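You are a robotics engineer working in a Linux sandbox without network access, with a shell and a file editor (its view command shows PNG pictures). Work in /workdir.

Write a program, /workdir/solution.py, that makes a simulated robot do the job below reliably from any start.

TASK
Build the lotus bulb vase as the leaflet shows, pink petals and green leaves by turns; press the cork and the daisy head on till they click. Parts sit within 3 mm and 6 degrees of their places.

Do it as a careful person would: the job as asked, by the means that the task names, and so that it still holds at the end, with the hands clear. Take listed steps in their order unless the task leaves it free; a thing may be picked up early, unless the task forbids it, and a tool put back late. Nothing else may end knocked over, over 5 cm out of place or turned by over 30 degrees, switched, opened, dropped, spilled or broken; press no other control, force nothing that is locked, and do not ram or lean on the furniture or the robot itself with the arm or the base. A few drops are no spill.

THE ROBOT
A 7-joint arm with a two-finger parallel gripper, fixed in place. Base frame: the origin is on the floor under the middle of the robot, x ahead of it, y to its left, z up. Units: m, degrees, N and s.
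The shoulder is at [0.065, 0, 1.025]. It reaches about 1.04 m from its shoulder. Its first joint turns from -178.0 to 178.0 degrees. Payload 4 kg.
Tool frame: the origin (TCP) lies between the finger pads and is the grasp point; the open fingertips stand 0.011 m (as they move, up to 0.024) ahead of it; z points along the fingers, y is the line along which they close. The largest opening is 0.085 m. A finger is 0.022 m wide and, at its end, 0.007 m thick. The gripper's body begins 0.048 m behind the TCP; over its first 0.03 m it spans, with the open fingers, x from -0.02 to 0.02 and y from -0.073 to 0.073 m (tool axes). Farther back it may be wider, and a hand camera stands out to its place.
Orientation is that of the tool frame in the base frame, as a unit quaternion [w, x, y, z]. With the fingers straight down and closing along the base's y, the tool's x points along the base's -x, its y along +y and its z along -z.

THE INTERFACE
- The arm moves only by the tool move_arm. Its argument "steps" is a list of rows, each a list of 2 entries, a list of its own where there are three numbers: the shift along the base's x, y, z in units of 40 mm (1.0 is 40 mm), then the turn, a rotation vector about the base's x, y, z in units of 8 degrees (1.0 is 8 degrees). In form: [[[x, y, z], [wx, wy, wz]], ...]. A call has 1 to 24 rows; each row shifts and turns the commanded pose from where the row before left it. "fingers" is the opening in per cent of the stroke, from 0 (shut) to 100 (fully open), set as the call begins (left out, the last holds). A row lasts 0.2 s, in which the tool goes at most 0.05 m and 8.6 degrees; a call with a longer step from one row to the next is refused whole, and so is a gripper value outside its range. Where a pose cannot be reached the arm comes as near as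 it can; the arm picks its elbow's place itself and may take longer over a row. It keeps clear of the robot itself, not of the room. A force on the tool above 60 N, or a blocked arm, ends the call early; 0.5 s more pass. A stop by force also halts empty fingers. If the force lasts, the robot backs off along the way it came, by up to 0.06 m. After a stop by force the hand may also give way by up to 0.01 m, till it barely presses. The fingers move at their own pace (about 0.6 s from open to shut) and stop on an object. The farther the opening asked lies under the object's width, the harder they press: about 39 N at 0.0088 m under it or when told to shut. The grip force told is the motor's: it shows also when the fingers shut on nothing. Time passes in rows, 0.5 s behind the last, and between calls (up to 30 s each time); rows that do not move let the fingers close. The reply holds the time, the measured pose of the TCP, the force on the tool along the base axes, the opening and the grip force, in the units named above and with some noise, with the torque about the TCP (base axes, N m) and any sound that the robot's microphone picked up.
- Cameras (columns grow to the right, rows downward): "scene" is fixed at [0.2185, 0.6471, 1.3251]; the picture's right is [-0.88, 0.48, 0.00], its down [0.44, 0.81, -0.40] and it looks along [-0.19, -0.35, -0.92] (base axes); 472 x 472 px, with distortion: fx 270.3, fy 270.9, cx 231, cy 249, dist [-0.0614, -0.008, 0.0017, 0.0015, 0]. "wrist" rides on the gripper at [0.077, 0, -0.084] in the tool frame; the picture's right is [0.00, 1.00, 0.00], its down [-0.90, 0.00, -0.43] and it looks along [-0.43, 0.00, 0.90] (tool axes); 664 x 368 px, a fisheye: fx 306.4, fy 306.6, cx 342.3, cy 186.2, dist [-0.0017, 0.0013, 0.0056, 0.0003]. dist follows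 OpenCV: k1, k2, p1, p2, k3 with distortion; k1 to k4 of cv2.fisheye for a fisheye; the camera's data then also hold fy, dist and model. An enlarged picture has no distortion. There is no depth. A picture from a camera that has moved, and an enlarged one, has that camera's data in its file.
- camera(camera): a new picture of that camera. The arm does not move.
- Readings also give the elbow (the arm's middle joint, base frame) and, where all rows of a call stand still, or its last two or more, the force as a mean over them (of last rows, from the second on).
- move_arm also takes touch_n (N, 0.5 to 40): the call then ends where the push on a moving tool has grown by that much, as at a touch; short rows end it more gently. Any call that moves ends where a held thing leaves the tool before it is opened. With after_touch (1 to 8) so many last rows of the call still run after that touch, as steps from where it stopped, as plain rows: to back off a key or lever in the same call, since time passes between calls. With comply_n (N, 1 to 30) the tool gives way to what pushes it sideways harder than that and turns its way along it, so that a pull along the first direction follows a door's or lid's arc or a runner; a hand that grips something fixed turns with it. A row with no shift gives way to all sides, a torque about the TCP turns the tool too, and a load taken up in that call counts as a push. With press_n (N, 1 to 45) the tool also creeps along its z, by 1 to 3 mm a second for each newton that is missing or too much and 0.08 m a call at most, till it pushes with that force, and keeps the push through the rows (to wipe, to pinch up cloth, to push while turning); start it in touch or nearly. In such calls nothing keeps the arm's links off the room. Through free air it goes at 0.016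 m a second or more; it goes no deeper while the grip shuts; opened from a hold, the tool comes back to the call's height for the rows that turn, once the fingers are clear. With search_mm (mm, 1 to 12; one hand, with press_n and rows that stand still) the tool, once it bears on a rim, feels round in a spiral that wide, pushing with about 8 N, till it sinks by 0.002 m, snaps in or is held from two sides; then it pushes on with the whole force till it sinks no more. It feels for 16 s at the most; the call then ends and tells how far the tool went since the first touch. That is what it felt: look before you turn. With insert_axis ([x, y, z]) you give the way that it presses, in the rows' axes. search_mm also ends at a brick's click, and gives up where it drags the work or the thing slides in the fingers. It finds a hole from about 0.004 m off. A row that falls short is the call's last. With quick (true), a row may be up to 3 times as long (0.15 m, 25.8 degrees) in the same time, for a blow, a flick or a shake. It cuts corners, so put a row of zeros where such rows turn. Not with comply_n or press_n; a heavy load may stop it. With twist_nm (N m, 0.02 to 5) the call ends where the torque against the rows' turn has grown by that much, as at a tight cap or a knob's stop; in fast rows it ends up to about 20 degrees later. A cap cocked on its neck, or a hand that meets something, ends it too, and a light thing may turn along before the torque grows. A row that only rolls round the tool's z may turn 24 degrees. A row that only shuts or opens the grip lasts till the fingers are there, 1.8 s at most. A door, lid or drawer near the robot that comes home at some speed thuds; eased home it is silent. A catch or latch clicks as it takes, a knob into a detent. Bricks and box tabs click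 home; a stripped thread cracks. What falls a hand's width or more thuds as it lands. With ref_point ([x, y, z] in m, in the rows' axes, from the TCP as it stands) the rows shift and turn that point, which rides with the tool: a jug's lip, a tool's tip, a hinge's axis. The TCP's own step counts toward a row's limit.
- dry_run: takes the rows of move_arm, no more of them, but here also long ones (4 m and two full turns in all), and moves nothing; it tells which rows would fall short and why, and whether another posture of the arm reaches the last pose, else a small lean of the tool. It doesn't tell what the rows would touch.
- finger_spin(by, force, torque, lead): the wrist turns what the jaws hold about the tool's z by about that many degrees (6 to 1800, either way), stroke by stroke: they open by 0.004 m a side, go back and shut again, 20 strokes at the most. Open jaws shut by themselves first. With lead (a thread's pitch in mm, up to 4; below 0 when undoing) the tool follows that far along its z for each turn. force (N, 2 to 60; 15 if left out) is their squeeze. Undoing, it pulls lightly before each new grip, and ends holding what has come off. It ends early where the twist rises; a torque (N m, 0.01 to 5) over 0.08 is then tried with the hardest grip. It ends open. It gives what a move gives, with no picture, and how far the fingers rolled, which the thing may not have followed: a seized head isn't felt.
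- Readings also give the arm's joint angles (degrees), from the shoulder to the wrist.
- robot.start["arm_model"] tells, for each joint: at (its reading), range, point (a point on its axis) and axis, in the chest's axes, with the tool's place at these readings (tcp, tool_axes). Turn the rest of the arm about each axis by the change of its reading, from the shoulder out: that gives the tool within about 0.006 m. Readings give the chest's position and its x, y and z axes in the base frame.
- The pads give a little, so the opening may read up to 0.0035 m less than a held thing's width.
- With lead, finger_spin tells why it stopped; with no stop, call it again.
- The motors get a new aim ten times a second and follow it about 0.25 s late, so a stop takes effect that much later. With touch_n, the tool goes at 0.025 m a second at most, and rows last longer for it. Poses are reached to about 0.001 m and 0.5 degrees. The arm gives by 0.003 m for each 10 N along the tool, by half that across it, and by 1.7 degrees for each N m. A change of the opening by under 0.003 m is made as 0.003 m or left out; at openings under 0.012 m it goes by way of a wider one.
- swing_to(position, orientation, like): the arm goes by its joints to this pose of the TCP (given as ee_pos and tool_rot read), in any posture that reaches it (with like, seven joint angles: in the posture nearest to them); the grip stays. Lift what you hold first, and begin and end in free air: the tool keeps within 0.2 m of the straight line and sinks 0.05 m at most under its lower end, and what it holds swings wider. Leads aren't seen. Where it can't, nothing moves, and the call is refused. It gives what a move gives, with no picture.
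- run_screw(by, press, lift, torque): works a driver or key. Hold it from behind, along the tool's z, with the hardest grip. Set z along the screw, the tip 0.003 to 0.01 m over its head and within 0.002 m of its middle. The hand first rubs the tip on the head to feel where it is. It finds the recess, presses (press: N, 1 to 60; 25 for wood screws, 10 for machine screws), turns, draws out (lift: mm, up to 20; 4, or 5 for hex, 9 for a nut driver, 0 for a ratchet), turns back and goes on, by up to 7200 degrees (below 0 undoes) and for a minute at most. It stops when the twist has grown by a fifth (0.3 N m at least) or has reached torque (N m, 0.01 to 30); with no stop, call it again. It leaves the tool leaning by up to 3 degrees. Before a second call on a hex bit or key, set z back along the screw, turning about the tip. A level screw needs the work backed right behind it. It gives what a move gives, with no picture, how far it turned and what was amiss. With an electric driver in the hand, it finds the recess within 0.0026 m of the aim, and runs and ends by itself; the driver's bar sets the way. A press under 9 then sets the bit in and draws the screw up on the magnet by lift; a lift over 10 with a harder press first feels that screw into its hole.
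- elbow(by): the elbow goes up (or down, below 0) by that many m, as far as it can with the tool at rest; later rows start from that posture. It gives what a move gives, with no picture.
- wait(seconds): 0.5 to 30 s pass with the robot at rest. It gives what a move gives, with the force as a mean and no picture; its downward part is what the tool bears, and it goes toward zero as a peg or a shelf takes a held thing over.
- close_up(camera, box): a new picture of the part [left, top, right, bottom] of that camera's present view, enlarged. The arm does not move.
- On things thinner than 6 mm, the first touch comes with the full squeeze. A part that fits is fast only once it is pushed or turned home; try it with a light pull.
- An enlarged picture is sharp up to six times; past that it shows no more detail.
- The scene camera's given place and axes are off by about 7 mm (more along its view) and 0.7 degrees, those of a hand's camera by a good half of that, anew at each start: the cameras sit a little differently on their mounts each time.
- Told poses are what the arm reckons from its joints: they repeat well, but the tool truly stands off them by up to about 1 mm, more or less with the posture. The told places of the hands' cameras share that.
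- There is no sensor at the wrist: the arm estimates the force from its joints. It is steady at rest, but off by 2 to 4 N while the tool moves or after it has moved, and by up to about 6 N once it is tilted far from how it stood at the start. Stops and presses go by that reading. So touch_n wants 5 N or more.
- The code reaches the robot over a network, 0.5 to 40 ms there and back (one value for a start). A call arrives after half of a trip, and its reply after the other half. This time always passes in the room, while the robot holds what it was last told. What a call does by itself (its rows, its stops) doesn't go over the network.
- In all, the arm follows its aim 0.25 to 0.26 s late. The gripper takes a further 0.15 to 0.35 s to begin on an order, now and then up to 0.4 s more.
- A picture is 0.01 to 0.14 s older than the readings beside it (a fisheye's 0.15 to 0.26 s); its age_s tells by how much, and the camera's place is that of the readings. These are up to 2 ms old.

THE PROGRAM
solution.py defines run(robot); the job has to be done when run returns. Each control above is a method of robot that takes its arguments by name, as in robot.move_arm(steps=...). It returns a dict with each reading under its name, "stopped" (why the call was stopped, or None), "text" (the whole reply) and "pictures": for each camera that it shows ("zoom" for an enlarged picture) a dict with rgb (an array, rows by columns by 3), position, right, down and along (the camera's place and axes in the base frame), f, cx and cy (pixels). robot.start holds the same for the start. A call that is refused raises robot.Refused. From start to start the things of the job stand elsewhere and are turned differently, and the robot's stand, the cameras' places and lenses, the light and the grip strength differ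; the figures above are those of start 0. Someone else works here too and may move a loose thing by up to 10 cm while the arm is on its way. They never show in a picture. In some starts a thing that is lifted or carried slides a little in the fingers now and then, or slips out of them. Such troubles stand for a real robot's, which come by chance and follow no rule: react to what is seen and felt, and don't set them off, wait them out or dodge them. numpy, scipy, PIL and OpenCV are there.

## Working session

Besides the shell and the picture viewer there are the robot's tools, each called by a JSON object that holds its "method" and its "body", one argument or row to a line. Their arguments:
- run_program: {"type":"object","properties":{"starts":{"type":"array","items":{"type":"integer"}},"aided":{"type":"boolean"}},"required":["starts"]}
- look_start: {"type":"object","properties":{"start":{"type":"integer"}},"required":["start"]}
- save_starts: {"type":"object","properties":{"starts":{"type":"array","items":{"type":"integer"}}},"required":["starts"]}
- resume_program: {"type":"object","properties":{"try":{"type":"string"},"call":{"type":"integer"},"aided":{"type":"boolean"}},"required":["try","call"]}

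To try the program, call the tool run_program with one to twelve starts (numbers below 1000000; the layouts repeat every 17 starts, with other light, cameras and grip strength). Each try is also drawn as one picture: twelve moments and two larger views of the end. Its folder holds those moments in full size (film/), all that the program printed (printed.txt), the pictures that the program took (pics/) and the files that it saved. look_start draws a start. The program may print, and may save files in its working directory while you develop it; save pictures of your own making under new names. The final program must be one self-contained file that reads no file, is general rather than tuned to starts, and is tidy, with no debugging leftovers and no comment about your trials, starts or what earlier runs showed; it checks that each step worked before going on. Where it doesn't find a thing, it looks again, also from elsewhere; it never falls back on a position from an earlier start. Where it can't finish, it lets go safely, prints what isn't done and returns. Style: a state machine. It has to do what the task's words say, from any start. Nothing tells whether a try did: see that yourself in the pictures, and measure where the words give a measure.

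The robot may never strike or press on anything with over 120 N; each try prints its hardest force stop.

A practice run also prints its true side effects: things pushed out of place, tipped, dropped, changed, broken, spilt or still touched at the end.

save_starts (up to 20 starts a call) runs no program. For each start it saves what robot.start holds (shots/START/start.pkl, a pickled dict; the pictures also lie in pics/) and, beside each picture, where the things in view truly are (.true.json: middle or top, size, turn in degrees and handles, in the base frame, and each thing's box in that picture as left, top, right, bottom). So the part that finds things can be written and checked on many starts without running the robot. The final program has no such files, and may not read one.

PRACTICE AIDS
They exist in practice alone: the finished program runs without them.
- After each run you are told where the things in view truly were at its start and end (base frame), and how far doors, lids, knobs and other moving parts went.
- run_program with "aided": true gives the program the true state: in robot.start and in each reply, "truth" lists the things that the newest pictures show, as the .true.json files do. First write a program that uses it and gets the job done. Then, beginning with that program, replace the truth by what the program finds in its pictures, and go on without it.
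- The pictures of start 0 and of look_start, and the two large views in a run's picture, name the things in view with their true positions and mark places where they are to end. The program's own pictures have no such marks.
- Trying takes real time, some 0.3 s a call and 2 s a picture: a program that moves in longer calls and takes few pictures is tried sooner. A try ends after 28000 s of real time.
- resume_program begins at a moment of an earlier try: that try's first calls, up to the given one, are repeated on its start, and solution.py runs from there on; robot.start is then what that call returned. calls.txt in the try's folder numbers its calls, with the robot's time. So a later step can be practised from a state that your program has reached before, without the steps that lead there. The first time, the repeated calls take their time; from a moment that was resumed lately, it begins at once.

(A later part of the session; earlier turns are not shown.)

{"method": "run_program", "body": {
  "starts": [200,201,202,203,204,205,206,207,208,209,210,211]
}}

```text
start 200: the program ran to its end; ended at 1597 s after 800 calls; force stops 0; side effects: none; picture: runs/066_start200/film.png
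truly, at the start (base frame, m): slotted lotus disc middle [0.461, 0.425, 0.774], turned -53.0 degrees; pink craft stick petal middle [0.202, 0.586, 0.812], turned 48.0 degrees; green craft stick leaf middle [0.274, 0.52, 0.801], turned 48.0 degrees; pink craft stick petal middle [0.293, 0.612, 0.812], turned 48.0 degrees; green craft stick leaf middle [0.237, 0.554, 0.801], turned 48.0 degrees; pink craft stick petal middle [0.313, 0.485, 0.812], turned 48.0 degrees; pink craft stick petal middle [0.367, 0.544, 0.812], turned 48.0 degrees; green craft stick leaf middle [0.328, 0.579, 0.801], turned 48.0 degrees; large pearl ring middle [0.53, 0.269, 0.779], turned -45.0 degrees; dabbed bulb middle [0.784, 0.419, 0.786], turned -65.0 degrees; small pearl ring middle [0.58, 0.219, 0.778], turned -45.0 degrees; flower stem middle [0.668, 0.301, 0.807], turned -45.0 degrees; cork middle [0.771, 0.233, 0.772], turned -125.0 degrees; daisy head middle [0.498, 0.182, 0.779], turned -120.0 degrees; trimmings board middle [0.608, 0.255, 0.77], turned -45.0 degrees
truly, at the end (base frame, m): slotted lotus disc middle [0.461, 0.425, 0.774], turned -53.0 degrees; pink craft stick petal middle [0.512, 0.463, 0.807], turned 127.0 degrees; green craft stick leaf middle [0.454, 0.367, 0.797], turned 172.0 degrees; pink craft stick petal middle [0.499, 0.374, 0.807], turned 37.0 degrees; green craft stick leaf middle [0.519, 0.417, 0.797], turned 82.0 degrees; pink craft stick petal middle [0.424, 0.475, 0.807], turned 37.0 degrees; green craft stick leaf middle [0.469, 0.482, 0.797], turned -8.0 degrees; pink craft stick petal middle [0.411, 0.387, 0.807], turned 127.0 degrees; green craft stick leaf middle [0.404, 0.433, 0.797], turned 82.0 degrees; large pearl ring middle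 [0.46, 0.425, 0.784], turned -15.0 degrees; dabbed bulb middle [0.461, 0.425, 0.833], turned 56.0 degrees; small pearl ring middle [0.461, 0.425, 0.857], turned -84.0 degrees; flower stem middle [0.461, 0.424, 0.921], turned -25.0 degrees; cork middle [0.461, 0.425, 0.889], turned -46.0 degrees; daisy head middle [0.462, 0.423, 0.963], turned -97.0 degrees; petal board middle [0.283, 0.566, 0.769], turned -42.0 degrees
truly, parts that move: tweezers arm turns from 0 (shut) to 4 (open) degrees: -0 at the start, -0 to -0 on the way, -0 at the end
The vase is built.
calls 800 shots 166 cpu 240

start 201: the simulator could not run this start; take another

start 202: the program did not end by itself; ended at 709 s after 378 calls; force stops 0; side effects: none; picture: runs/066_start202/film.png
truly, at the start (base frame, m): slotted lotus disc middle [0.558, 0.383, 0.774], turned -38.0 degrees; pink craft stick petal middle [0.285, 0.574, 0.812], turned 44.0 degrees; green craft stick leaf middle [0.353, 0.504, 0.801], turned 44.0 degrees; pink craft stick petal middle [0.377, 0.594, 0.812], turned 44.0 degrees; green craft stick leaf middle [0.318, 0.54, 0.801], turned 44.0 degrees; pink craft stick petal middle [0.389, 0.466, 0.812], turned 44.0 degrees; green craft stick leaf middle [0.341, 0.631, 0.801], turned 44.0 degrees; pink craft stick petal middle [0.446, 0.522, 0.812], turned 44.0 degrees; green craft stick leaf middle [0.41, 0.559, 0.801], turned 44.0 degrees; large pearl ring middle [0.631, 0.221, 0.779], turned -43.0 degrees; dabbed bulb middle [0.705, 0.294, 0.825], turned -43.0 degrees; small pearl ring middle [0.682, 0.173, 0.778], turned -43.0 degrees; cork middle [0.638, 0.103, 0.779], turned -123.0 degrees; daisy head middle [0.761, 0.155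, 0.779], turned -43.0 degrees; trimmings board middle [0.709, 0.21, 0.77], turned -43.0 degrees
truly, at the end (base frame, m): slotted lotus disc middle [0.558, 0.383, 0.774], turned -38.0 degrees; pink craft stick petal middle [0.285, 0.574, 0.812], turned 44.0 degrees; green craft stick leaf middle [0.353, 0.504, 0.801], turned 44.0 degrees; pink craft stick petal middle [0.377, 0.594, 0.812], turned 44.0 degrees; green craft stick leaf middle [0.318, 0.54, 0.801], turned 44.0 degrees; pink craft stick petal middle [0.389, 0.466, 0.812], turned 44.0 degrees; green craft stick leaf middle [0.341, 0.631, 0.801], turned 44.0 degrees; pink craft stick petal middle [0.446, 0.522, 0.812], turned 44.0 degrees; green craft stick leaf middle [0.41, 0.559, 0.801], turned 44.0 degrees; large pearl ring middle [0.559, 0.383, 0.784], turned 34.0 degrees; dabbed bulb middle [0.559, 0.383, 0.833], turned 10.0 degrees; small pearl ring middle [0.601, 0.339, 0.783], turned 2.0 degrees; flower stem middle [0.767, 0.258, 0.807], turned -43.0 degrees; cork middle [0.638, 0.103, 0.779], turned -123.0 degrees; daisy head middle [0.761, 0.155, 0.779], turned -43.0 degrees; trimmings board middle [0.709, 0.21, 0.77], turned -43.0 degrees

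start 203: the program ran to its end; ended at 1284 s after 646 calls; force stops 0; side effects: none; picture: runs/066_start203/film.png
truly, at the start (base frame, m): slotted lotus disc middle [0.505, 0.337, 0.774], turned -150.0 degrees; pink craft stick petal middle [0.178, 0.487, 0.812], turned 42.0 degrees; green craft stick leaf middle [0.244, 0.414, 0.801], turned 42.0 degrees; pink craft stick petal middle [0.271, 0.503, 0.812], turned 42.0 degrees; green craft stick leaf middle [0.21, 0.451, 0.801], turned 42.0 degrees; pink craft stick petal middle [0.279, 0.375, 0.812], turned 42.0 degrees; green craft stick leaf middle [0.236, 0.542, 0.801], turned 42.0 degrees; pink craft stick petal middle [0.338, 0.429, 0.812], turned 42.0 degrees; green craft stick leaf middle [0.303, 0.468, 0.801], turned 42.0 degrees; large pearl ring middle [0.528, 0.118, 0.779], turned -43.0 degrees; dabbed bulb middle [0.747, 0.305, 0.786], turned 137.0 degrees; small pearl ring middle [0.579, 0.07, 0.778], turned -43.0 degrees; flower stem middle [0.664, 0.155, 0.807], turned -43.0 degrees; cork middle [0.522, 0.03, 0.779], turned 31.0 degrees; daisy head middle [0.452, 0.092, 0.779], turned -134.0 degrees; petal board middle [0.257, 0.459, 0.769], turned -48.0 degrees
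truly, at the end (base frame, m): slotted lotus disc middle [0.505, 0.337, 0.774], turned -150.0 degrees; pink craft stick petal middle [0.559, 0.369, 0.807], turned 120.0 degrees; green craft stick leaf middle [0.49, 0.28, 0.797], turned 165.0 degrees; pink craft stick petal middle [0.473, 0.391, 0.807], turned 30.0 degrees; green craft stick leaf middle [0.561, 0.322, 0.797], turned 75.0 degrees; pink craft stick petal middle [0.537, 0.283, 0.807], turned 30.0 degrees; green craft stick leaf middle [0.519, 0.393, 0.797], turned 165.0 degrees; pink craft stick petal middle [0.45, 0.305, 0.807], turned 120.0 degrees; green craft stick leaf middle [0.448, 0.352, 0.797], turned 75.0 degrees; large pearl ring middle [0.504, 0.336, 0.784], turned -42.0 degrees; dabbed bulb middle [0.505, 0.336, 0.833], turned -123.0 degrees; small pearl ring middle [0.505, 0.336, 0.857], turned 58.0 degrees; flower stem middle [0.505, 0.337, 0.921], turned -9.0 degrees; cork middle [0.505, 0.336, 0.889], turned 68.0 degrees; daisy head middle [0.505, 0.337, 0.963], turned -103.0 degrees; lotus leaflet middle [0.624, 0.557, 0.893], turned -45.0 degrees
truly, parts that move: tweezers arm turns from 0 (shut) to 4 (open) degrees: -0 at the start, -0 to -0 on the way, -0 at the end; turntable plate turns from 0 (shut) to 360 (open) degrees: -0 at the start, -0 to -0 on the way, -0 at the end
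The vase is built.
calls 646 shots 133 cpu 181

start 204: the program ran to its end; ended at 1173 s after 644 calls; force stops 0; side effects: none; picture: runs/066_start204/film.png
truly, at the start (base frame, m): slotted lotus disc middle [0.408, 0.462, 0.774], turned 140.0 degrees; pink craft stick petal middle [0.111, 0.598, 0.812], turned 48.0 degrees; green craft stick leaf middle [0.184, 0.532, 0.801], turned 48.0 degrees; pink craft stick petal middle [0.202, 0.624, 0.812], turned 48.0 degrees; green craft stick leaf middle [0.147, 0.566, 0.801], turned 48.0 degrees; pink craft stick petal middle [0.223, 0.497, 0.812], turned 48.0 degrees; green craft stick leaf middle [0.163, 0.659, 0.801], turned 48.0 degrees; pink craft stick petal middle [0.276, 0.557, 0.812], turned 48.0 degrees; green craft stick leaf middle [0.237, 0.592, 0.801], turned 48.0 degrees; large pearl ring middle [0.46, 0.269, 0.779], turned -45.0 degrees; dabbed bulb middle [0.566, 0.405, 0.823], turned 107.0 degrees; small pearl ring middle [0.509, 0.219, 0.778], turned -45.0 degrees; flower stem middle [0.598, 0.301, 0.807], turned -45.0 degrees; cork middle [0.663, 0.171, 0.772], turned 66.0 degrees; daisy head middle [0.435, 0.157, 0.775], turned 100.0 degrees; petal board middle [0.192, 0.579, 0.769], turned -42.0 degrees
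truly, at the end (base frame, m): slotted lotus disc middle [0.408, 0.462, 0.774], turned 140.0 degrees; pink craft stick petal middle [0.448, 0.51, 0.807], turned -40.0 degrees; green craft stick leaf middle [0.413, 0.404, 0.797], turned 5.0 degrees; pink craft stick petal middle [0.36, 0.503, 0.807], turned 50.0 degrees; green craft stick leaf middle [0.35, 0.456, 0.797], turned 95.0 degrees; pink craft stick petal middle [0.456, 0.422, 0.807], turned 50.0 degrees; green craft stick leaf middle [0.466, 0.468, 0.797], turned 95.0 degrees; pink craft stick petal middle [0.368, 0.414, 0.807], turned -40.0 degrees; green craft stick leaf middle [0.402, 0.52, 0.797], turned 5.0 degrees; dabbed bulb middle [0.407, 0.463, 0.833], turned 120.0 degrees; small pearl ring middle [0.408, 0.463, 0.857], turned -168.0 degrees; flower stem middle [0.408, 0.463, 0.921], turned -19.0 degrees; cork middle [0.407, 0.463, 0.889], turned 88.0 degrees; daisy head middle [0.408, 0.463, 0.963], turned -43.0 degrees; trimmings board middle [0.537, 0.255, 0.77], turned -45.0 degrees; petal board middle [0.193, 0.578, 0.769], turned -42.0 degrees
The vase is built.
calls 644 shots 137 cpu 194

start 205: the simulator could not run this start; take another

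start 206: the program ran to its end; ended at 1802 s after 832 calls; force stops 0; side effects: none; picture: runs/066_start206/film.png
truly, at the start (base frame, m): slotted lotus disc middle [0.451, 0.411, 0.774], turned -43.0 degrees; pink craft stick petal middle [0.179, 0.602, 0.812], turned 51.0 degrees; pink craft stick petal middle [0.268, 0.633, 0.812], turned 51.0 degrees; green craft stick leaf middle [0.216, 0.572, 0.801], turned 51.0 degrees; pink craft stick petal middle [0.295, 0.508, 0.812], turned 51.0 degrees; green craft stick leaf middle [0.228, 0.666, 0.801], turned 51.0 degrees; pink craft stick petal middle [0.346, 0.57, 0.812], turned 51.0 degrees; green craft stick leaf middle [0.305, 0.603, 0.801], turned 51.0 degrees; large pearl ring middle [0.532, 0.261, 0.779], turned -49.0 degrees; dabbed bulb middle [0.762, 0.429, 0.786], turned 136.0 degrees; small pearl ring middle [0.578, 0.208, 0.778], turned -49.0 degrees; flower stem middle [0.672, 0.283, 0.807], turned -49.0 degrees; cork middle [0.601, 0.101, 0.779], turned 177.0 degrees; daisy head middle [0.429, 0.238, 0.771], turned -7.0 degrees; petal board middle [0.261, 0.587, 0.769], turned -39.0 degrees
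truly, at the end (base frame, m): slotted lotus disc middle [0.451, 0.411, 0.774], turned -43.0 degrees; pink craft stick petal middle [0.494, 0.457, 0.807], turned -43.0 degrees; green craft stick leaf middle [0.452, 0.353, 0.797], turned 2.0 degrees; pink craft stick petal middle [0.405, 0.454, 0.807], turned 47.0 degrees; green craft stick leaf middle [0.449, 0.469, 0.797], turned 2.0 degrees; pink craft stick petal middle [0.497, 0.368, 0.807], turned 47.0 degrees; green craft stick leaf middle [0.509, 0.413, 0.797], turned -88.0 degrees; pink craft stick petal middle [0.407, 0.365, 0.807], turned -43.0 degrees; green craft stick leaf middle [0.392, 0.409, 0.797], turned 92.0 degrees; dabbed bulb middle [0.451, 0.411, 0.833], turned 168.0 degrees; small pearl ring middle [0.451, 0.411, 0.857], turned -86.0 degrees; flower stem middle [0.45, 0.411, 0.921], turned 167.0 degrees; cork middle [0.451, 0.411, 0.889], turned -157.0 degrees; daisy head middle [0.449, 0.41, 0.963], turned -148.0 degrees; trimmings board middle [0.609, 0.242, 0.77], turned -49.0 degrees; petal board middle [0.262, 0.588, 0.769], turned -39.0 degrees
The vase is built.
calls 832 shots 174 cpu 388

start 207: the program ran to its end; ended at 1676 s after 732 calls; force stops 0; side effects: none; picture: runs/066_start207/film.png
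truly, at the start (base frame, m): slotted lotus disc middle [0.547, 0.317, 0.774], turned -41.0 degrees; pink craft stick petal middle [0.273, 0.476, 0.812], turned 41.0 degrees; green craft stick leaf middle [0.337, 0.402, 0.801], turned 41.0 degrees; pink craft stick petal middle [0.366, 0.491, 0.812], turned 41.0 degrees; green craft stick leaf middle [0.305, 0.44, 0.801], turned 41.0 degrees; pink craft stick petal middle [0.371, 0.363, 0.812], turned 41.0 degrees; green craft stick leaf middle [0.332, 0.53, 0.801], turned 41.0 degrees; pink craft stick petal middle [0.432, 0.415, 0.812], turned 41.0 degrees; green craft stick leaf middle [0.398, 0.455, 0.801], turned 41.0 degrees; large pearl ring middle [0.587, 0.11, 0.779], turned -46.0 degrees; dabbed bulb middle [0.688, 0.251, 0.823], turned -145.0 degrees; small pearl ring middle [0.636, 0.06, 0.778], turned -46.0 degrees; flower stem middle [0.725, 0.14, 0.807], turned -46.0 degrees; cork middle [0.646, -0.047, 0.779], turned -32.0 degrees; daisy head middle [0.747, 0.016, 0.779], turned -40.0 degrees; trimmings board middle [0.664, 0.095, 0.77], turned -46.0 degrees
truly, at the end (base frame, m): slotted lotus disc middle [0.547, 0.317, 0.774], turned -41.0 degrees; pink craft stick petal middle [0.506, 0.269, 0.807], turned 139.0 degrees; green craft stick leaf middle [0.337, 0.402, 0.801], turned 41.0 degrees; pink craft stick petal middle [0.527, 0.293, 0.785], turned -134.0 degrees; green craft stick leaf middle [0.305, 0.44, 0.801], turned 41.0 degrees; pink craft stick petal middle [0.595, 0.276, 0.807], turned -131.0 degrees; green craft stick leaf middle [0.332, 0.53, 0.801], turned 41.0 degrees; pink craft stick petal middle [0.499, 0.358, 0.807], turned 49.0 degrees; green craft stick leaf middle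 [0.398, 0.454, 0.801], turned 41.0 degrees; large pearl ring middle [0.547, 0.317, 0.784], turned -78.0 degrees; dabbed bulb middle [0.547, 0.316, 0.833], turned -132.0 degrees; small pearl ring middle [0.547, 0.316, 0.857], turned -9.0 degrees; flower stem middle [0.725, 0.14, 0.807], turned -46.0 degrees; cork middle [0.547, 0.316, 0.889], turned -5.0 degrees; daisy head middle [0.747, 0.016, 0.779], turned -40.0 degrees; petal board middle [0.351, 0.447, 0.769], turned -49.0 degrees
Not done: petal, leaf, leaf, leaf, leaf, stem, daisy.
calls 732 shots 145 cpu 319

start 208: the program ran to its end; ended at 1273 s after 634 calls; force stops 0; side effects: none; picture: runs/066_start208/film.png
truly, at the start (base frame, m): slotted lotus disc middle [0.42, 0.47, 0.774], turned -47.0 degrees; pink craft stick petal middle [0.155, 0.682, 0.812], turned 34.0 degrees; green craft stick leaf middle [0.21, 0.601, 0.801], turned 34.0 degrees; pink craft stick petal middle [0.25, 0.686, 0.812], turned 34.0 degrees; green craft stick leaf middle [0.182, 0.642, 0.801], turned 34.0 degrees; pink craft stick petal middle [0.239, 0.558, 0.812], turned 34.0 degrees; green craft stick leaf middle [0.22, 0.729, 0.801], turned 34.0 degrees; pink craft stick petal middle [0.306, 0.603, 0.812], turned 34.0 degrees; green craft stick leaf middle [0.277, 0.646, 0.801], turned 34.0 degrees; large pearl ring middle [0.479, 0.307, 0.779], turned -48.0 degrees; dabbed bulb middle [0.56, 0.374, 0.825], turned -48.0 degrees; small pearl ring middle [0.526, 0.255, 0.778], turned -48.0 degrees; flower stem middle [0.618, 0.332, 0.807], turned -48.0 degrees; cork middle [0.553, 0.141, 0.779], turned -14.0 degrees; daisy head middle [0.718, 0.334, 0.771], turned -32.0 degrees; petal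 board middle [0.229, 0.644, 0.769], turned -56.0 degrees
truly, at the end (base frame, m): slotted lotus disc middle [0.42, 0.47, 0.774], turned -47.0 degrees; pink craft stick petal middle [0.155, 0.682, 0.812], turned 34.0 degrees; green craft stick leaf middle [0.21, 0.601, 0.801], turned 34.0 degrees; pink craft stick petal middle [0.25, 0.686, 0.812], turned 34.0 degrees; green craft stick leaf middle [0.182, 0.642, 0.801], turned 34.0 degrees; pink craft stick petal middle [0.239, 0.558, 0.812], turned 34.0 degrees; green craft stick leaf middle [0.22, 0.729, 0.801], turned 34.0 degrees; pink craft stick petal middle [0.306, 0.603, 0.812], turned 34.0 degrees; green craft stick leaf middle [0.277, 0.646, 0.801], turned 34.0 degrees; dabbed bulb middle [0.42, 0.471, 0.833], turned -32.0 degrees; small pearl ring middle [0.513, 0.29, 0.771], turned -32.0 degrees; flower stem middle [0.618, 0.332, 0.807], turned -48.0 degrees; cork middle [0.553, 0.141, 0.779], turned -14.0 degrees; daisy head middle [0.718, 0.334, 0.771], turned -32.0 degrees; trimmings board middle [0.556, 0.289, 0.77], turned -48.0 degrees
Not done: small ring, cork, petal, petal, petal, petal, leaf, leaf, leaf, leaf, stem, daisy.
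calls 634 shots 144 cpu 296

start 209: the program ran to its end; ended at 1730 s after 721 calls; force stops 0; side effects: none; picture: runs/066_start209/film.png
truly, at the start (base frame, m): slotted lotus disc middle [0.506, 0.338, 0.774], turned -49.0 degrees; pink craft stick petal middle [0.206, 0.471, 0.812], turned 51.0 degrees; green craft stick leaf middle [0.282, 0.41, 0.801], turned 51.0 degrees; pink craft stick petal middle [0.295, 0.502, 0.812], turned 51.0 degrees; green craft stick leaf middle [0.243, 0.441, 0.801], turned 51.0 degrees; pink craft stick petal middle [0.323, 0.377, 0.812], turned 51.0 degrees; green craft stick leaf middle [0.255, 0.535, 0.801], turned 51.0 degrees; pink craft stick petal middle [0.373, 0.44, 0.812], turned 51.0 degrees; green craft stick leaf middle [0.332, 0.472, 0.801], turned 51.0 degrees; large pearl ring middle [0.524, 0.121, 0.779], turned -46.0 degrees; dabbed bulb middle [0.602, 0.191, 0.825], turned -46.0 degrees; small pearl ring middle [0.572, 0.071, 0.778], turned -46.0 degrees; flower stem middle [0.662, 0.151, 0.807], turned -46.0 degrees; cork middle [0.584, -0.013, 0.779], turned -67.0 degrees; daisy head middle [0.65, 0.049, 0.779], turned -46.0 degrees; trimmings board middle [0.601, 0.106, 0.77], turned -46.0 degrees
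truly, at the end (base frame, m): slotted lotus disc middle [0.506, 0.338, 0.774], turned -49.0 degrees; pink craft stick petal middle [0.553, 0.379, 0.807], turned -49.0 degrees; green craft stick leaf middle [0.447, 0.343, 0.797], turned 86.0 degrees; pink craft stick petal middle [0.547, 0.29, 0.807], turned 41.0 degrees; green craft stick leaf middle [0.564, 0.334, 0.797], turned 86.0 degrees; pink craft stick petal middle [0.458, 0.297, 0.807], turned -49.0 degrees; green craft stick leaf middle [0.51, 0.396, 0.797], turned 176.0 degrees; pink craft stick petal middle [0.465, 0.386, 0.807], turned 41.0 degrees; green craft stick leaf middle [0.501, 0.28, 0.797], turned -4.0 degrees; large pearl ring middle [0.506, 0.337, 0.784], turned -31.0 degrees; dabbed bulb middle [0.505, 0.338, 0.833], turned -27.0 degrees; small pearl ring middle [0.505, 0.338, 0.857], turned -46.0 degrees; flower stem middle [0.507, 0.337, 0.921], turned -28.0 degrees; cork middle [0.505, 0.338, 0.889], turned 47.0 degrees; daisy head middle [0.477, 0.373, 0.8], turned 102.0 degrees; lotus leaflet middle [0.622, 0.532, 0.893], turned -41.0 degrees
truly, parts that move: tweezers arm turns from 0 (shut) to 4 (open) degrees: -0 at the start, -0 to -0 on the way, -0 at the end; turntable plate turns from 0 (shut) to 360 (open) degrees: -0 at the start, -0 to -0 on the way, -0 at the end
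Not done: daisy.
calls 721 shots 167 cpu 647

start 210: the program ran to its end; ended at 2270 s after 1076 calls; force stops 0; side effects: none; picture: runs/066_start210/film.png
truly, at the start (base frame, m): slotted lotus disc middle [0.461, 0.296, 0.774], turned -49.0 degrees; pink craft stick petal middle [0.193, 0.478, 0.812], turned 55.0 degrees; green craft stick leaf middle [0.274, 0.422, 0.801], turned 55.0 degrees; pink craft stick petal middle [0.28, 0.515, 0.812], turned 55.0 degrees; green craft stick leaf middle [0.232, 0.451, 0.801], turned 55.0 degrees; pink craft stick petal middle [0.316, 0.393, 0.812], turned 55.0 degrees; green craft stick leaf middle [0.237, 0.545, 0.801], turned 55.0 degrees; pink craft stick petal middle [0.362, 0.458, 0.812], turned 55.0 degrees; green craft stick leaf middle [0.319, 0.488, 0.801], turned 55.0 degrees; large pearl ring middle [0.527, 0.141, 0.779], turned -46.0 degrees; dabbed bulb middle [0.607, 0.21, 0.825], turned -46.0 degrees; small pearl ring middle [0.575, 0.09, 0.778], turned -46.0 degrees; flower stem middle [0.666, 0.17, 0.807], turned -46.0 degrees; cork middle [0.761, 0.136, 0.779], turned 72.0 degrees; daisy head middle [0.73, 0.198, 0.775], turned -53.0 degrees; petal board middle [0.276, 0.469, 0.769], turned -35.0 degrees
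truly, at the end (base frame, m): slotted lotus disc middle [0.461, 0.296, 0.774], turned -49.0 degrees; pink craft stick petal middle [0.419, 0.344, 0.807], turned 41.0 degrees; pink craft stick petal middle [0.413, 0.255, 0.807], turned 131.0 degrees; pink craft stick petal middle [0.508, 0.338, 0.807], turned -49.0 degrees; green craft stick leaf middle [0.465, 0.354, 0.797], turned -4.0 degrees; pink craft stick petal middle [0.502, 0.249, 0.807], turned 41.0 degrees; green craft stick leaf middle [0.428, 0.415, 0.761], turned -36.0 degrees; dabbed bulb middle [0.46, 0.296, 0.833], turned -31.0 degrees; small pearl ring middle [0.461, 0.296, 0.857], turned -18.0 degrees; flower stem middle [0.666, 0.17, 0.807], turned -46.0 degrees; cork middle [0.46, 0.296, 0.889], turned 80.0 degrees; daisy head middle [0.73, 0.198, 0.775], turned -53.0 degrees; lotus leaflet middle [0.635, 0.53, 0.893], turned -44.0 degrees; trimmings board middle [0.604, 0.125, 0.77], turned -46.0 degrees; petal board middle [0.277, 0.469, 0.769], turned -35.0 degrees
truly, parts that move: tweezers arm turns from 0 (shut) to 4 (open) degrees: -0 at the start, -0 to -0 on the way, -0 at the end; turntable plate turns from 0 (shut) to 360 (open) degrees: -0 at the start, -0 to -0 on the way, -0 at the end
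Not done: leaf, stem, daisy.
calls 1076 shots 221 cpu 327

start 211: the program ran to its end; ended at 1872 s after 847 calls; force stops 0; side effects: none; picture: runs/066_start211/film.png
truly, at the start (base frame, m): slotted lotus disc middle [0.592, 0.353, 0.774], turned -142.0 degrees; pink craft stick petal middle [0.307, 0.535, 0.812], turned 48.0 degrees; green craft stick leaf middle [0.38, 0.469, 0.801], turned 48.0 degrees; pink craft stick petal middle [0.397, 0.561, 0.812], turned 48.0 degrees; green craft stick leaf middle [0.342, 0.503, 0.801], turned 48.0 degrees; pink craft stick petal middle [0.418, 0.434, 0.812], turned 48.0 degrees; green craft stick leaf middle [0.359, 0.596, 0.801], turned 48.0 degrees; pink craft stick petal middle [0.472, 0.494, 0.812], turned 48.0 degrees; green craft stick leaf middle [0.433, 0.529, 0.801], turned 48.0 degrees; large pearl ring middle [0.636, 0.163, 0.779], turned -45.0 degrees; dabbed bulb middle [0.83, 0.324, 0.786], turned -49.0 degrees; small pearl ring middle [0.686, 0.113, 0.778], turned -45.0 degrees; flower stem middle [0.774, 0.194, 0.807], turned -45.0 degrees; cork middle [0.703, -0.023, 0.779], turned -144.0 degrees; daisy head middle [0.576, 0.112, 0.779], turned 94.0 degrees; trimmings board middle [0.714, 0.148, 0.77], turned -45.0 degrees
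truly, at the end (base frame, m): slotted lotus disc middle [0.592, 0.353, 0.774], turned -142.0 degrees; pink craft stick petal middle [0.642, 0.391, 0.807], turned 128.0 degrees; green craft stick leaf middle [0.585, 0.295, 0.797], turned -7.0 degrees; pink craft stick petal middle [0.553, 0.402, 0.807], turned 38.0 degrees; green craft stick leaf middle [0.65, 0.345, 0.797], turned -97.0 degrees; pink craft stick petal middle [0.542, 0.314, 0.807], turned 128.0 degrees; green craft stick leaf middle [0.6, 0.411, 0.798], turned -7.0 degrees; pink craft stick petal middle [0.632, 0.304, 0.808], turned 39.0 degrees; green craft stick leaf middle [0.534, 0.36, 0.797], turned 83.0 degrees; large pearl ring middle [0.592, 0.353, 0.784], turned -45.0 degrees; dabbed bulb middle [0.592, 0.353, 0.833], turned -25.0 degrees; small pearl ring middle [0.592, 0.353, 0.857], turned -14.0 degrees; flower stem middle [0.593, 0.353, 0.921], turned -25.0 degrees; cork middle [0.592, 0.353, 0.889], turned -103.0 degrees; daisy head middle [0.593, 0.353, 0.963], turned 143.0 degrees; petal board middle [0.388, 0.515, 0.769], turned -42.0 degrees
The vase is built.
calls 847 shots 171 cpu 419
```

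```bash
cd /workdir; ls -d runs/066*; for s in 202 207 208 209 210; do python3 story.py 066_start$s | grep -E "DROP|!|==" | cut -c1-420; done; tail -5 runs/066_start202/log.txt | cut -c1-200; cat runs/066_start202/printed.txt | tail -5
```

```text
runs/066_start200
runs/066_start201
runs/066_start202
runs/066_start203
runs/066_start204
runs/066_start205
runs/066_start206
runs/066_start207
runs/066_start208
runs/066_start209
runs/066_start210
runs/066_start211
== 066_start202
small ring #103: p0/0>bulb DROP [602 328 905] st-NO 0.21/0.54 [566 373 783] t39 st-NO 0.37/0.49 [558 382 791] t2 st-NO 0.29/0.06 [244 60 754] t63 !289 small ring is nowhere to b; st-NO 0.19/0.61 [551 384 782] t10 st-NO 0.36/0.47 [560 382 790] t1
== 066_start207
petal #253: p0/2>disc DROP [469 379 931] st 1.06/0.60 [489 269 781] t90 st 1.07/0.60 [489 269 781] t90
petal #290: p65/25>trimmings !301 SLIP; st 0.91/0.70 [526 293 784] t90 st 0.96/0.60 [526 293 785] t90
petal #325: !325 no way to move the petal; DRAG !325 no way to drag the petal; st 0.95/0.60 [526 293 785] t91
petal #339: !339 no way to move the petal; DRAG !339 no way to drag the petal; st 0.96/0.71 [526 292 786] t89
petal #353: p10/7>disc DROP [427 328 858] st 1.10/0.52 [464 265 762] t90 st 1.09/0.61 [465 264 762 ] t91
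petal #388: p115/26>trimmings !400 SLIP; st 1.11/0.49 [443 205 761] t89 st 1.03/0.58 [443 206 760] t90
petal #423: !423 no way to move the petal; DRAG st 1.04/0.58 [442 214 761] t90
petal #504: p10/8>disc DROP [441 348 884] st 1.06/0.57 [451 265 760] t90 st 1.07/0.51 [451 265 760] t90
petal #539: !539 no way to move the petal; DRAG st 1.04/0.62 [460 250 760] t90
petal #559: p65/25>petal !573 SLIP; st 1.06/0.60 [461 288 775] t70 st 1.06/0.50 [461 288 775] t70
petal #663: !663 no way to move the petal; DRAG !663 no way to drag the petal; st 0.96/0.77 [526 293 783] t90
petal #677: !677 no way to move the petal; DRAG !677 no way to drag the petal; st 0.96/0.73 [526 293 784 ] t90
petal #689: !689 no way to move the petal; DRAG !689 no way to drag the petal; st 0.94/0.49 [527 293 784] t91
petal #702: !702 no way to move the petal; DRAG !702 no way to drag the petal; st 0.95/0.68 [527 293 783] t90
petal #716: !716 no way to move the petal; DRAG !716 no way to drag the petal; st 0.94/0.58 [527 293 784 ] t91
petal #729: !729 no way to move the petal; GIVE_UP
== 066_start208
small ring #104: p0/0>bulb !112 fingers missed the small r; st 0.81/0.57 [523 258 779] t1
small ring #125: p0/0>bulb !133 fingers missed the small r; st 0.81/0.53 [524 259 779 ] t0
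small ring #145: p0/0>bulb !153 fingers missed the small r; st 0.81/0.58 [525 258 778] t1
small ring #166: p0/0>bulb !175 fingers missed the small r; st 0.79/0.57 [528 260 779] t0
small ring #189: p0/0>bulb !200 fingers missed the small r; st 0.82/0.61 [530 261 779] t1
small ring #212: p0/0>bulb !220 fingers missed the small r; st 0.78/0.55 [531 257 779] t1
small ring #233: p0/0>bulb !241 fingers missed the small r; st 0.82/0.56 [534 258 779 ] t0
small ring #253: p0/0>bulb !261 fingers missed the small r; st 0.78/0.61 [534 259 779] t1
small ring #274: p0/0>bulb !284 fingers missed the small r; st 0.77/0.59 [535 260 779] t1
small ring #297: p0/0>bulb !308 fingers missed the small r; st 0.76/0.57 [534 265 779] t1
small ring #321: p0/0>bulb !329 fingers missed the small r; st 0.81/0.57 [534 265 778] t1
small ring #341: p0/0>bulb !349 fingers missed the small r; st 0.82/0.55 [536 266 779] t1
small ring #361: p0/0>bulb !370 fingers missed the small r; st 0.86/0.73 [519 277 777] t13 st 0.85/0.66 [519 277 776] t16
small ring #394: !394 no way to move the small r; DRAG st 0.79/0.64 [522 274 778 ] t16 st 0.84/0.73 [521 273 777] t19
small ring #424: !424 no way to move the small r; DRAG st 0.83/0.71 [523 274 778 ] t17 st 0.82/0.67 [523 273 778] t18
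small ring #455: !455 no way to move the small r; DRAG st 0.85/0.67 [519 280 777] t12
small ring #475: !475 no way to move the small r; DRAG st-NO 0.38/0.00 [515 291 778] t3 st-NO 0.83/0.30 [401 412 755] t41 !631 small ring is nowhere to b; GIVE_UP
== 066_start209
cork #128: p0/0>bulb DROP [584 82 870] st 0.93/0.82 [574 142 778] t0 st 0.93/0.70 [574 142 779] t0
daisy #524: p0/0>stem DROP [487 360 992] !542 SLIP; st 0.82/0.68 [477 372 800 ] t133 st 0.78/0.49 [477 372 800] t133
daisy #565: !565 no way to move the daisy; DRAG !565 no way to drag the daisy; st 0.76/0.65 [477 372 800] t133 st 0.77/0.66 [477 372 800 ] t133
daisy #588: !588 no way to move the daisy; DRAG !588 no way to drag the daisy; st 0.80/0.69 [477 372 800] t133 st 0.80/0.62 [477 372 799] t133
daisy #611: !611 no way to move the daisy; DRAG !611 no way to drag the daisy; st 0.76/0.68 [477 372 800] t133 st 0.82/0.54 [477 372 799] t133
daisy #632: !632 no way to move the daisy; DRAG !632 no way to drag the daisy; st 0.77/0.68 [477 372 800] t133 st 0.81/0.60 [477 372 800 ] t133
daisy #653: !653 no way to move the daisy; DRAG !653 no way to drag the daisy; st 0.76/0.69 [477 372 800] t133 st 0.81/0.65 [477 372 799] t133
daisy #675: !675 no way to move the daisy; DRAG !675 no way to drag the daisy; st 0.77/0.65 [477 372 800] t133 st 0.82/0.64 [477 372 800] t133
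daisy #696: !696 no way to move the daisy; DRAG !696 no way to drag the daisy; st 0.77/0.66 [477 372 800] t133 st 0.82/0.56 [477 372 800] t133
daisy #718: !718 no way to move the daisy; GIVE_UP
== 066_start210
petal #188: p0/2>disc DROP [347 423 882] st-NO 0.55/0.26 [348 387 781] t111 st 0.99/0.72 [329 384 779] t90
petal #229: p78/12>trimmings DROP [325 333 920] st 0.96/0.53 [334 332 767] t81 st 1.03/0.53 [335 332 767] t81
leaf #479: p5/4>disc !489 SLIP; st 1.01/0.57 [353 444 778] t91 st 1.02/0.70 [353 444 778] t90
leaf #512: !512 no way to move the leaf; DRAG st-NO 0.58/0.29 [391 439 762] t88 st-NO 0.72/0.29 [386 436 772] t99 st-NO 0.40/0.21 [663 168 814] t178 st 0.94/0.66 [387 434 773] t113 st 0.98/0.86 [387 434 773] t113
leaf #626: p115/12>trimmings !643 trimmings board is not whe; FIND_BASE p50/40>petal p10/10>disc !697 SLIP; st 1.08/0.48 [401 456 776] t90 st 1.10/0.65 [401 456 776] t90
leaf #719: !719 no way to move the leaf; DRAG st 1.02/0.51 [392 446 777 ] t90 st 0.99/0.56 [392 446 775] t90
leaf #822: !822 no way to move the leaf; DRAG st 1.13/0.82 [391 442 768] t91 st 1.06/0.63 [391 442 768] t90
leaf #852: !852 no way to move the leaf; DRAG st 0.89/0.67 [399 433 760] t90 st 0.84/0.43 [399 434 761] t89
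leaf #884: !884 no way to move the leaf; DRAG st 1.12/0.81 [400 432 766] t90 st 1.13/0.84 [400 432 766] t90
leaf #915: !915 no way to move the leaf; DRAG st 1.03/0.61 [406 428 760] t90 st 1.09/0.88 [406 428 760] t90
leaf #947: !947 no way to move the leaf; DRAG st 1.05/0.84 [427 416 761 ] t90
leaf #967: p65/25>petal !977 fingers missed the leaf; st 1.05/0.84 [426 416 760] t90
leaf #991: p65/25>petal !1002 fingers missed the leaf; st 1.09/0.76 [428 414 760] t90
leaf #1015: p65/25>petal !1024 fingers missed the leaf; st 1.09/0.72 [426 415 760] t90
leaf #1037: p78/12>trimmings !1047 fingers missed the leaf; st 1.09/0.70 [432 412 760] t90
leaf #1060: p65/25>petal !1073 fingers missed the leaf; GIVE_UP
RECOVER small ring #289 cpu 86 the small ring is nowhere to be seen
STAND_BACK small ring #289 cpu 86
LOCATE small ring #292 cpu 86
   study small ring False 0.19/0.61 [551.6 384.7 782.7] axis az -11 tilt 10.4 x tilt 98.7 sunk 10.9 from [559. 383. 858.] shots [78, 79, 80] cpu 92
   study small ring False 0.36/0.47 [560.1 382.4 790.3] axis az 166 tilt 1.3 x tilt 90.1 sunk 0.5 from [559. 383. 790.] shots [81, 82, 83] cpu 99
```

```bash
cd /workdir && for s in 200 203 204 206 211; do python3 story.py 066_start$s | grep -E "DROP|!|==" | cut -c1-260; done
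```

```text
== 066_start200
small ring #123: p0/0>bulb DROP [459 427 905] !139 SLIP; st 0.52/0.66 [461 424 857] t8
cork #187: p60/15>bulb DROP [440 423 919] !203 SLIP; st-NO 0.32/0.33 [331 481 781] t120 st-NO 0.13/1.00 [453 427 796 ] t30 st 0.88/0.85 [391 330 770] t67
leaf #498: p10/11>disc DROP [368 582 822] st 0.44/0.76 [411 611 760] t89 st 0.87/0.76 [413 606 768 ] t90
leaf #535: !535 no way to move the leaf; DRAG st 1.06/0.65 [430 610 768 ] t90
leaf #555: p102/12>trimmings !575 has turned in the fingers; st 1.02/0.65 [630 177 767] t89
leaf #593: !593 no way to move the leaf; DRAG st 1.12/0.68 [680 149 765] t102 st 1.12/0.68 [680 149 765] t101
== 066_start203
large ring #47: p0/0>disc DROP [505 336 806] st 0.79/0.58 [504 336 784] t0
bulb #73: p110/6>table p40/65>disc DROP [546 250 856] !116 does not show in the finge; !122 does not show in the finge; p70/38>disc
small ring #166: p0/0>bulb DROP [563 192 904] st 0.98/0.59 [521 240 763] t1 st 0.92/0.56 [521 240 763] t1
== 066_start204
bulb #69: p0/0>disc DROP [407 463 871] st 0.82/0.50 [407 463 832] t0
small ring #94: p0/0>bulb DROP [447 405 904] st-NO 0.31/0.13 [407 465 862] t31 st-NO 0.30/0.34 [418 447 782] t59 st 0.98/0.64 [418 347 762] t1
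leaf #396: p10/9>disc DROP [340 457 847] st 1.11/0.64 [311 454 772 ] t112 st 1.13/0.77 [311 454 771] t112
== 066_start206
cork #147: p0/0>bulb !156 fingers missed the cork; st 0.96/0.89 [599 166 779] t0 st 0.95/0.85 [598 166 779] t0
stem #520: p0/0>cork DROP [673 283 874] st 0.82/0.51 [621 308 787] t90 st 0.84/0.50 [621 308 787] t90
daisy #592: p0/0>stem DROP [456 383 985] st-NO 0.36/0.20 [454 359 790] t154 st-NO 0.40/0.22 [452 364 776] t138 st-NO 0.41/0.25 [402 401 775 ] t118 st-NO 0.38/0.19 [453 359 780 ] t151 st 0.92/0.72 [659 414 772] t180
daisy #670: p170/10>table conf-NO !693 daisy is not where it was; st 0.86/0.69 [286 554 791 ] t151
daisy #706: conf-NO !711 daisy is not where it was; st 0.87/0.70 [286 554 791] t151
daisy #725: conf-NO !729 daisy is not where it was; st 0.86/0.70 [286 554 791] t151
== 066_start211
bulb #77: !77 no way to move the bulb; DRAG st 0.75/0.74 [857 302 786] t105 st 0.75/0.78 [856 302 786] t105
daisy #579: p0/0>stem DROP [614 242 907] st 0.75/0.94 [534 254 772 ] t1 st 0.99/0.73 [534 254 770] t0
daisy #619: p0/0>stem DROP [546 277 927] st-NO 0.34/0.25 [588 295 770] t153 st-NO 0.42/0.20 [588 303 772] t153 st 0.89/0.64 [518 305 772] t152
daisy #669: p170/17>table conf-NO !694 daisy is not where it was; st 0.89/0.73 [410 483 790] t151
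daisy #706: conf-NO !711 daisy is not where it was; st 0.89/0.72 [410 483 791] t151
daisy #723: conf-NO !729 daisy is not where it was; st 0.88/0.59 [410 483 791] t151
daisy #742: p100/53>table !754 SLIP; st-NO 0.07/0.09 [415 456 802] t59 st 0.82/0.59 [381 360 779] t134
```

```bash
cd /workdir && awk '/^CHOOSE small ring #104/{f=1} /^CHOOSE small ring #166/{f=0} f' runs/066_start208/log.txt | cut -c1-200; grep -A3 "^GRASP small" runs/066_start208/log.txt | grep fingers | cut -c1-120; ls runs/066_start201 runs/066_start205 | head -20; tail -3 runs/066_start201/log.txt runs/066_start205/log.txt; grep -h -A5 "^GRASP small" runs/065*/log.txt | grep fingers | cut -c1-120
```

```text
RECOVER small ring #112 cpu 56 the fingers missed the small ring
RECOVER small ring #133 cpu 63 the fingers missed the small ring
RECOVER small ring #153 cpu 70 the fingers missed the small ring
RECOVER small ring #220 cpu 89 the fingers missed the small ring
RECOVER small ring #241 cpu 95 the fingers missed the small ring
RECOVER small ring #261 cpu 102 the fingers missed the small ring
RECOVER small ring #329 cpu 125 the fingers missed the small ring
RECOVER small ring #349 cpu 132 the fingers missed the small ring
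RECOVER small ring #370 cpu 139 the fingers missed the small ring
runs/066_start201:
ck049.pkl
ck077.pkl
ck093.pkl
ck123.pkl
ck171.pkl
ck201.pkl
ck254.pkl
ck270.pkl
ck290.pkl
ck306.pkl
ck326.pkl
ck338.pkl
ck348.pkl
ck365.pkl
ck400.pkl
ck416.pkl
ck426.pkl
ck442.pkl
ck451.pkl
     #112 3 {'fingers': 40.0} z795.7 F [0.3, -0.8, 2.5] w43.7 50.1 |  | 
     #106 3 {'fingers': 40.0} z795.5 F [-1.0, -0.8, 1.2] w42.9 20.5 |  | 
     #137 3 {'fingers': 40.0} z795.2 F [-1.0, -0.6, -0.6] w43.5 33.8 |  | 
     #133 3 {'fingers': 40.0} z795.9 F [-2.2, -0.8, 1.3] w43.5 37.9 |  | 
     #115 3 {'fingers': 40.0} z794.2 F [-0.1, -0.2, 0.8] w42.8 30.3 |  | 
     #139 3 {'fingers': 40.0} z795.8 F [0.0, 0.4, 0.4] w42.8 38.9 |  | 
     #120 3 {'fingers': 40.0} z795.4 F [-1.1, -0.7, -0.8] w42.8 28.1 |  | 
     #112 3 {'fingers': 40.0} z796.1 F [1.8, -0.3, 2.5] w43.7 42.0 |  | 
     #142 3 {'fingers': 40.0} z795.9 F [1.1, 0.5, 0.4] w43.5 33.9 |  | 
     #110 3 {'fingers': 40.0} z796.4 F [0.3, 0.3, -0.3] w43.5 37.2 |  | 
     #166 3 {'fingers': 40.0} z796.3 F [-1.4, 0.1, 4.7] w42.8 51.3 |  | 
     #154 3 {'fingers': 40.0} z796.3 F [-1.5, 1.2, 2.9] w42.8 49.6 |  | tail: option used in invalid context -- 3
```

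```bash
cd /workdir && awk '/^CHOOSE small ring/{f=1} /^CHOOSE small ring #166/{f=0} f' runs/066_start208/log.txt | cut -c1-200 | head -30;  sed -n 100,140p runs/066_start208/log.txt | cut -c1-160; for s in 201 205; do python3 story.py 066_start$s | grep -E "DROP|!|==" | cut -c1-260; tail -n 2 runs/066_start$s/log.txt; done
```

```text
CHOOSE small ring #125 cpu 63
APPROACH small ring #125 cpu 63
   plan w43 cost 0.22 lean 0->0 roll 132->137 final ('bulb', 0) [ 0.   0.  19.6] pitch 0 open 57 cpu 63
   confirm small ring True 0.77/0.91 [522.6 258.9 781.4] tilt 0.0 moved [-1.4  0.7  0. ] shot 32
GRASP small ring #129 cpu 63
     #131 5 {'touch_n': 7} z803.9 F [0.3, -0.9, 0.7] w57.1 0.1 |  | 
     #132 2 {'touch_n': 7} z800.6 F [0.9, -1.7, 2.0] w57.1 0.0 |  | 
RECOVER small ring #133 cpu 63 the fingers missed the small ring
STAND_BACK small ring #133 cpu 63
LOCATE small ring #136 cpu 63
   study small ring True 0.81/0.53 [524.7 259.2 779. ] axis az 42 tilt 0.4 x tilt 90.3 sunk 2.5 from [523. 259. 781.] shots [33, 34, 35] cpu 70
CHOOSE small ring #145 cpu 70
APPROACH small ring #145 cpu 70
   plan w43 cost 0.22 lean 0->0 roll 24->17 final ('bulb', 0) [ 0.   0.  19.6] pitch 0 open 57 cpu 70
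   confirm small ring True 0.83/0.86 [525.3 260.3 781.4] tilt 0.0 moved [ 0.6  1.1 -0. ] shot 36
GRASP small ring #149 cpu 70
     #151 5 {'touch_n': 7} z803.8 F [-0.2, -0.4, 0.6] w57.1 0.0 |  | 
     #152 2 {'touch_n': 7} z800.6 F [0.6, -0.5, 0.0] w57.1 0.0 |  | 
RECOVER small ring #153 cpu 70 the fingers missed the small ring
STAND_BACK small ring #153 cpu 70
LOCATE small ring #156 cpu 70
   study small ring True 0.81/0.58 [525.5 258.9 778.9] axis az -122 tilt 0.8 x tilt 89.6 sunk 2.7 from [525. 260. 781.] shots [37, 38, 39] cpu 76
CHOOSE small ring #189 cpu 83
APPROACH small ring #189 cpu 83
   plan w43 cost 0.22 lean 0->0 roll -83->-73 final ('bulb', 0) [ 0.   0.  19.6] pitch 0 open 57 cpu 83
   confirm small ring True 0.77/0.96 [528.8 258.8 781.4] tilt 0.0 moved [ 0.6 -1.3 -0. ] shot 44
GRASP small ring #194 cpu 83
     #196 5 {'touch_n': 7} z804.1 F [0.8, -1.0, 0.5] w57.1 0.0 |  | 
     #197 8 {'touch_n': 9} z804.1 F [-0.1, -1.4, 0.5] w57.1 0.1 |  | 
     #198 8 {'touch_n': 9} z804.4 F [0.2, -2.2, -0.6] w57.1 0.1 |  | 
STAND_BACK small ring #153 cpu 70
LOCATE small ring #156 cpu 70
   study small ring True 0.81/0.58 [525.5 258.9 778.9] axis az -122 tilt 0.8 x tilt 89.6 sunk 2.7 from [525. 260. 781.] shots [37, 38, 39] cpu 76
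CHOOSE small ring #166 cpu 76
APPROACH small ring #166 cpu 76
   plan w43 cost 0.22 lean 0->0 roll 65->62 final ('bulb', 0) [ 0.   0.  19.6] pitch 0 open 57 cpu 76
   confirm small ring True 0.79/0.93 [525.6 260.  781.4] tilt 0.0 moved [0.1 1.1 0. ] shot 40
GRASP small ring #170 cpu 76
     #172 5 {'touch_n': 7} z804.2 F [0.6, -2.0, 1.1] w57.1 0.0 |  | 
     #173 8 {'touch_n': 9} z803.4 F [-0.2, -1.4, -0.3] w57.1 0.1 |  | 
     #174 2 {'touch_n': 7} z801.4 F [0.3, -0.6, 0.1] w57.1 0.0 |  | 
RECOVER small ring #175 cpu 76 the fingers missed the small ring
STAND_BACK small ring #175 cpu 76
LOCATE small ring #178 cpu 76
   study small ring True 0.79/0.57 [528.1 260.  779.1] axis az -167 tilt 0.5 x tilt 89.5 sunk 2.4 from [526. 260. 781.] shots [41, 42, 43] cpu 83
CHOOSE small ring #189 cpu 83
APPROACH small ring #189 cpu 83
   plan w43 cost 0.22 lean 0->0 roll -83->-73 final ('bulb', 0) [ 0.   0.  19.6] pitch 0 open 57 cpu 83
   confirm small ring True 0.77/0.96 [528.8 258.8 781.4] tilt 0.0 moved [ 0.6 -1.3 -0. ] shot 44
GRASP small ring #194 cpu 83
     #196 5 {'touch_n': 7} z804.1 F [0.8, -1.0, 0.5] w57.1 0.0 |  | 
     #197 8 {'touch_n': 9} z804.1 F [-0.1, -1.4, 0.5] w57.1 0.1 |  | 
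     #198 8 {'touch_n': 9} z804.4 F [0.2, -2.2, -0.6] w57.1 0.1 |  | 
     #199 3 {'touch_n': 7} z800.7 F [0.2, -0.5, -0.3] w57.1 0.1 |  | 
RECOVER small ring #200 cpu 83 the fingers missed the small ring
STAND_BACK small ring #200 cpu 83
LOCATE small ring #203 cpu 83
   study small ring True 0.82/0.61 [530.4 261.7 779.2] axis az -17 tilt 0.7 x tilt 90.6 sunk 2.4 from [529. 259. 781.] shots [45, 46, 47] cpu 89
CHOOSE small ring #212 cpu 89
APPROACH small ring #212 cpu 89
   plan w43 cost 0.22 lean 0->0 roll -26->-28 final ('bulb', 0) [ 0.   0.  19.6] pitch 0 open 57 cpu 89
   confirm small ring True 0.79/0.96 [531.5 261.7 781.4] tilt 0.0 moved [ 1.1 -0.   0. ] shot 48
GRASP small ring #216 cpu 89
     #218 5 {'touch_n': 7} z803.9 F [-0.7, -0.8, 0.0] w57.1 0.1 |  | 
     #219 2 {'touch_n': 7} z800.4 F [-0.6, -1.2, 0.1] w57.1 0.0 |  | 
RECOVER small ring #220 cpu 89 the fingers missed the small ring
STAND_BACK small ring #220 cpu 89
LOCATE small ring #223 cpu 89
   study small ring True 0.78/0.55 [531.8 257.8 779.4] axis az -168 tilt 0.6 x tilt 89.4 sunk 2.2 from [531. 262. 781.] shots [49, 50, 51] cpu 95
CHOOSE small ring #233 cpu 95
APPROACH small ring #233 cpu 95
== 066_start201
bulb #77: p120/31>table DROP [643 240 876] st-NO 0.07/0.10 [627 203 818] t124 st 0.62/0.47 [738 399 783] t105
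bulb #123: p40/66>disc !144 disc is not where it was; FIND_BASE
petal #254: p0/3>disc DROP [270 457 855] st 0.82/0.50 [258 464 779] t89 st 1.01/0.56 [258 464 777] t90
petal #290: p60/30>trimmings DROP [256 401 891] st 1.01/0.51 [273 363 758] t90 st 0.79/0.41 [274 362 760] t89
petal #326: p65/24>trimmings !335 fingers missed the petal; st 1.03/0.45 [273 362 757 ] t91
petal #348: p115/25>trimmings !362 SLIP; st-NO 0.99/0.35 [264 262 754] t94 st 1.04/0.45 [263 262 759] t90 st 0.93/0.48 [263 260 759] t91
petal #400: p65/26>trimmings !413 fingers missed the petal; st 1.05/0.55 [265 266 762] t91
petal #426: p115/24>trimmings !439 fingers missed the petal; st 0.88/0.45 [260 254 763 ] t90
APPROACH petal #471 cpu 183
   plan w18 cost 1.00 lean 60->7 roll 151->-81 final ('disc', 1) [ 0.  16.6 59.4] pitch 30 open 32 cpu 184
== 066_start205
petal #264: p5/6>disc DROP [415 467 858] st-NO 0.64/0.17 [441 474 777 ] t98 st 0.94/0.63 [454 491 772] t105 st 0.93/0.62 [454 491 772] t104
     #453 3 {'fingers': 10.588235294117649} z816.8 F [0.5, -0.9, -1.0] w17.9 33.7 |  | 
CARRY leaf #454 cpu 123
```

```bash
cd /workdir && free -m; df -h /workdir /tmp | cat; for d in runs/066_*; do echo $d $(stat -c %y $d/shot001.pkl | cut -c12-19) $(stat -c %y $d/log.txt | cut -c12-19); done; cat /sys/fs/cgroup/memory.max /sys/fs/cgroup/memory.peak 2>/dev/null; cat /sys/fs/cgroup/memory.events 2>/dev/null; du -sh runs; ls runs/066_start202 | grep -v "jpg\|pkl"; cat runs/066_start202/printed.txt
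```

```text
               total        used        free      shared  buff/cache   available
Mem:            3987         398        3588          13         249        3589
Swap:              0           0           0
Filesystem      Size  Used Avail Use% Mounted on
/dev/vda        252G   19G   63G  23% /
/dev/vda        252G   19G   63G  23% /
runs/066_start200 21:11:57 22:03:14
runs/066_start201 21:11:56 21:36:44
runs/066_start202 21:12:19 21:25:50
runs/066_start203 21:11:56 21:54:26
runs/066_start204 21:12:33 21:52:37
runs/066_start205 21:12:36 21:36:44
runs/066_start206 21:11:57 22:08:02
runs/066_start207 21:12:37 21:59:43
runs/066_start208 21:12:13 21:47:53
runs/066_start209 21:12:38 22:07:06
runs/066_start210 21:12:17 22:13:04
runs/066_start211 21:12:18 22:09:32
17G	runs
calls.txt
film
film.png
log.txt
pics
printed.txt
solution.py
```

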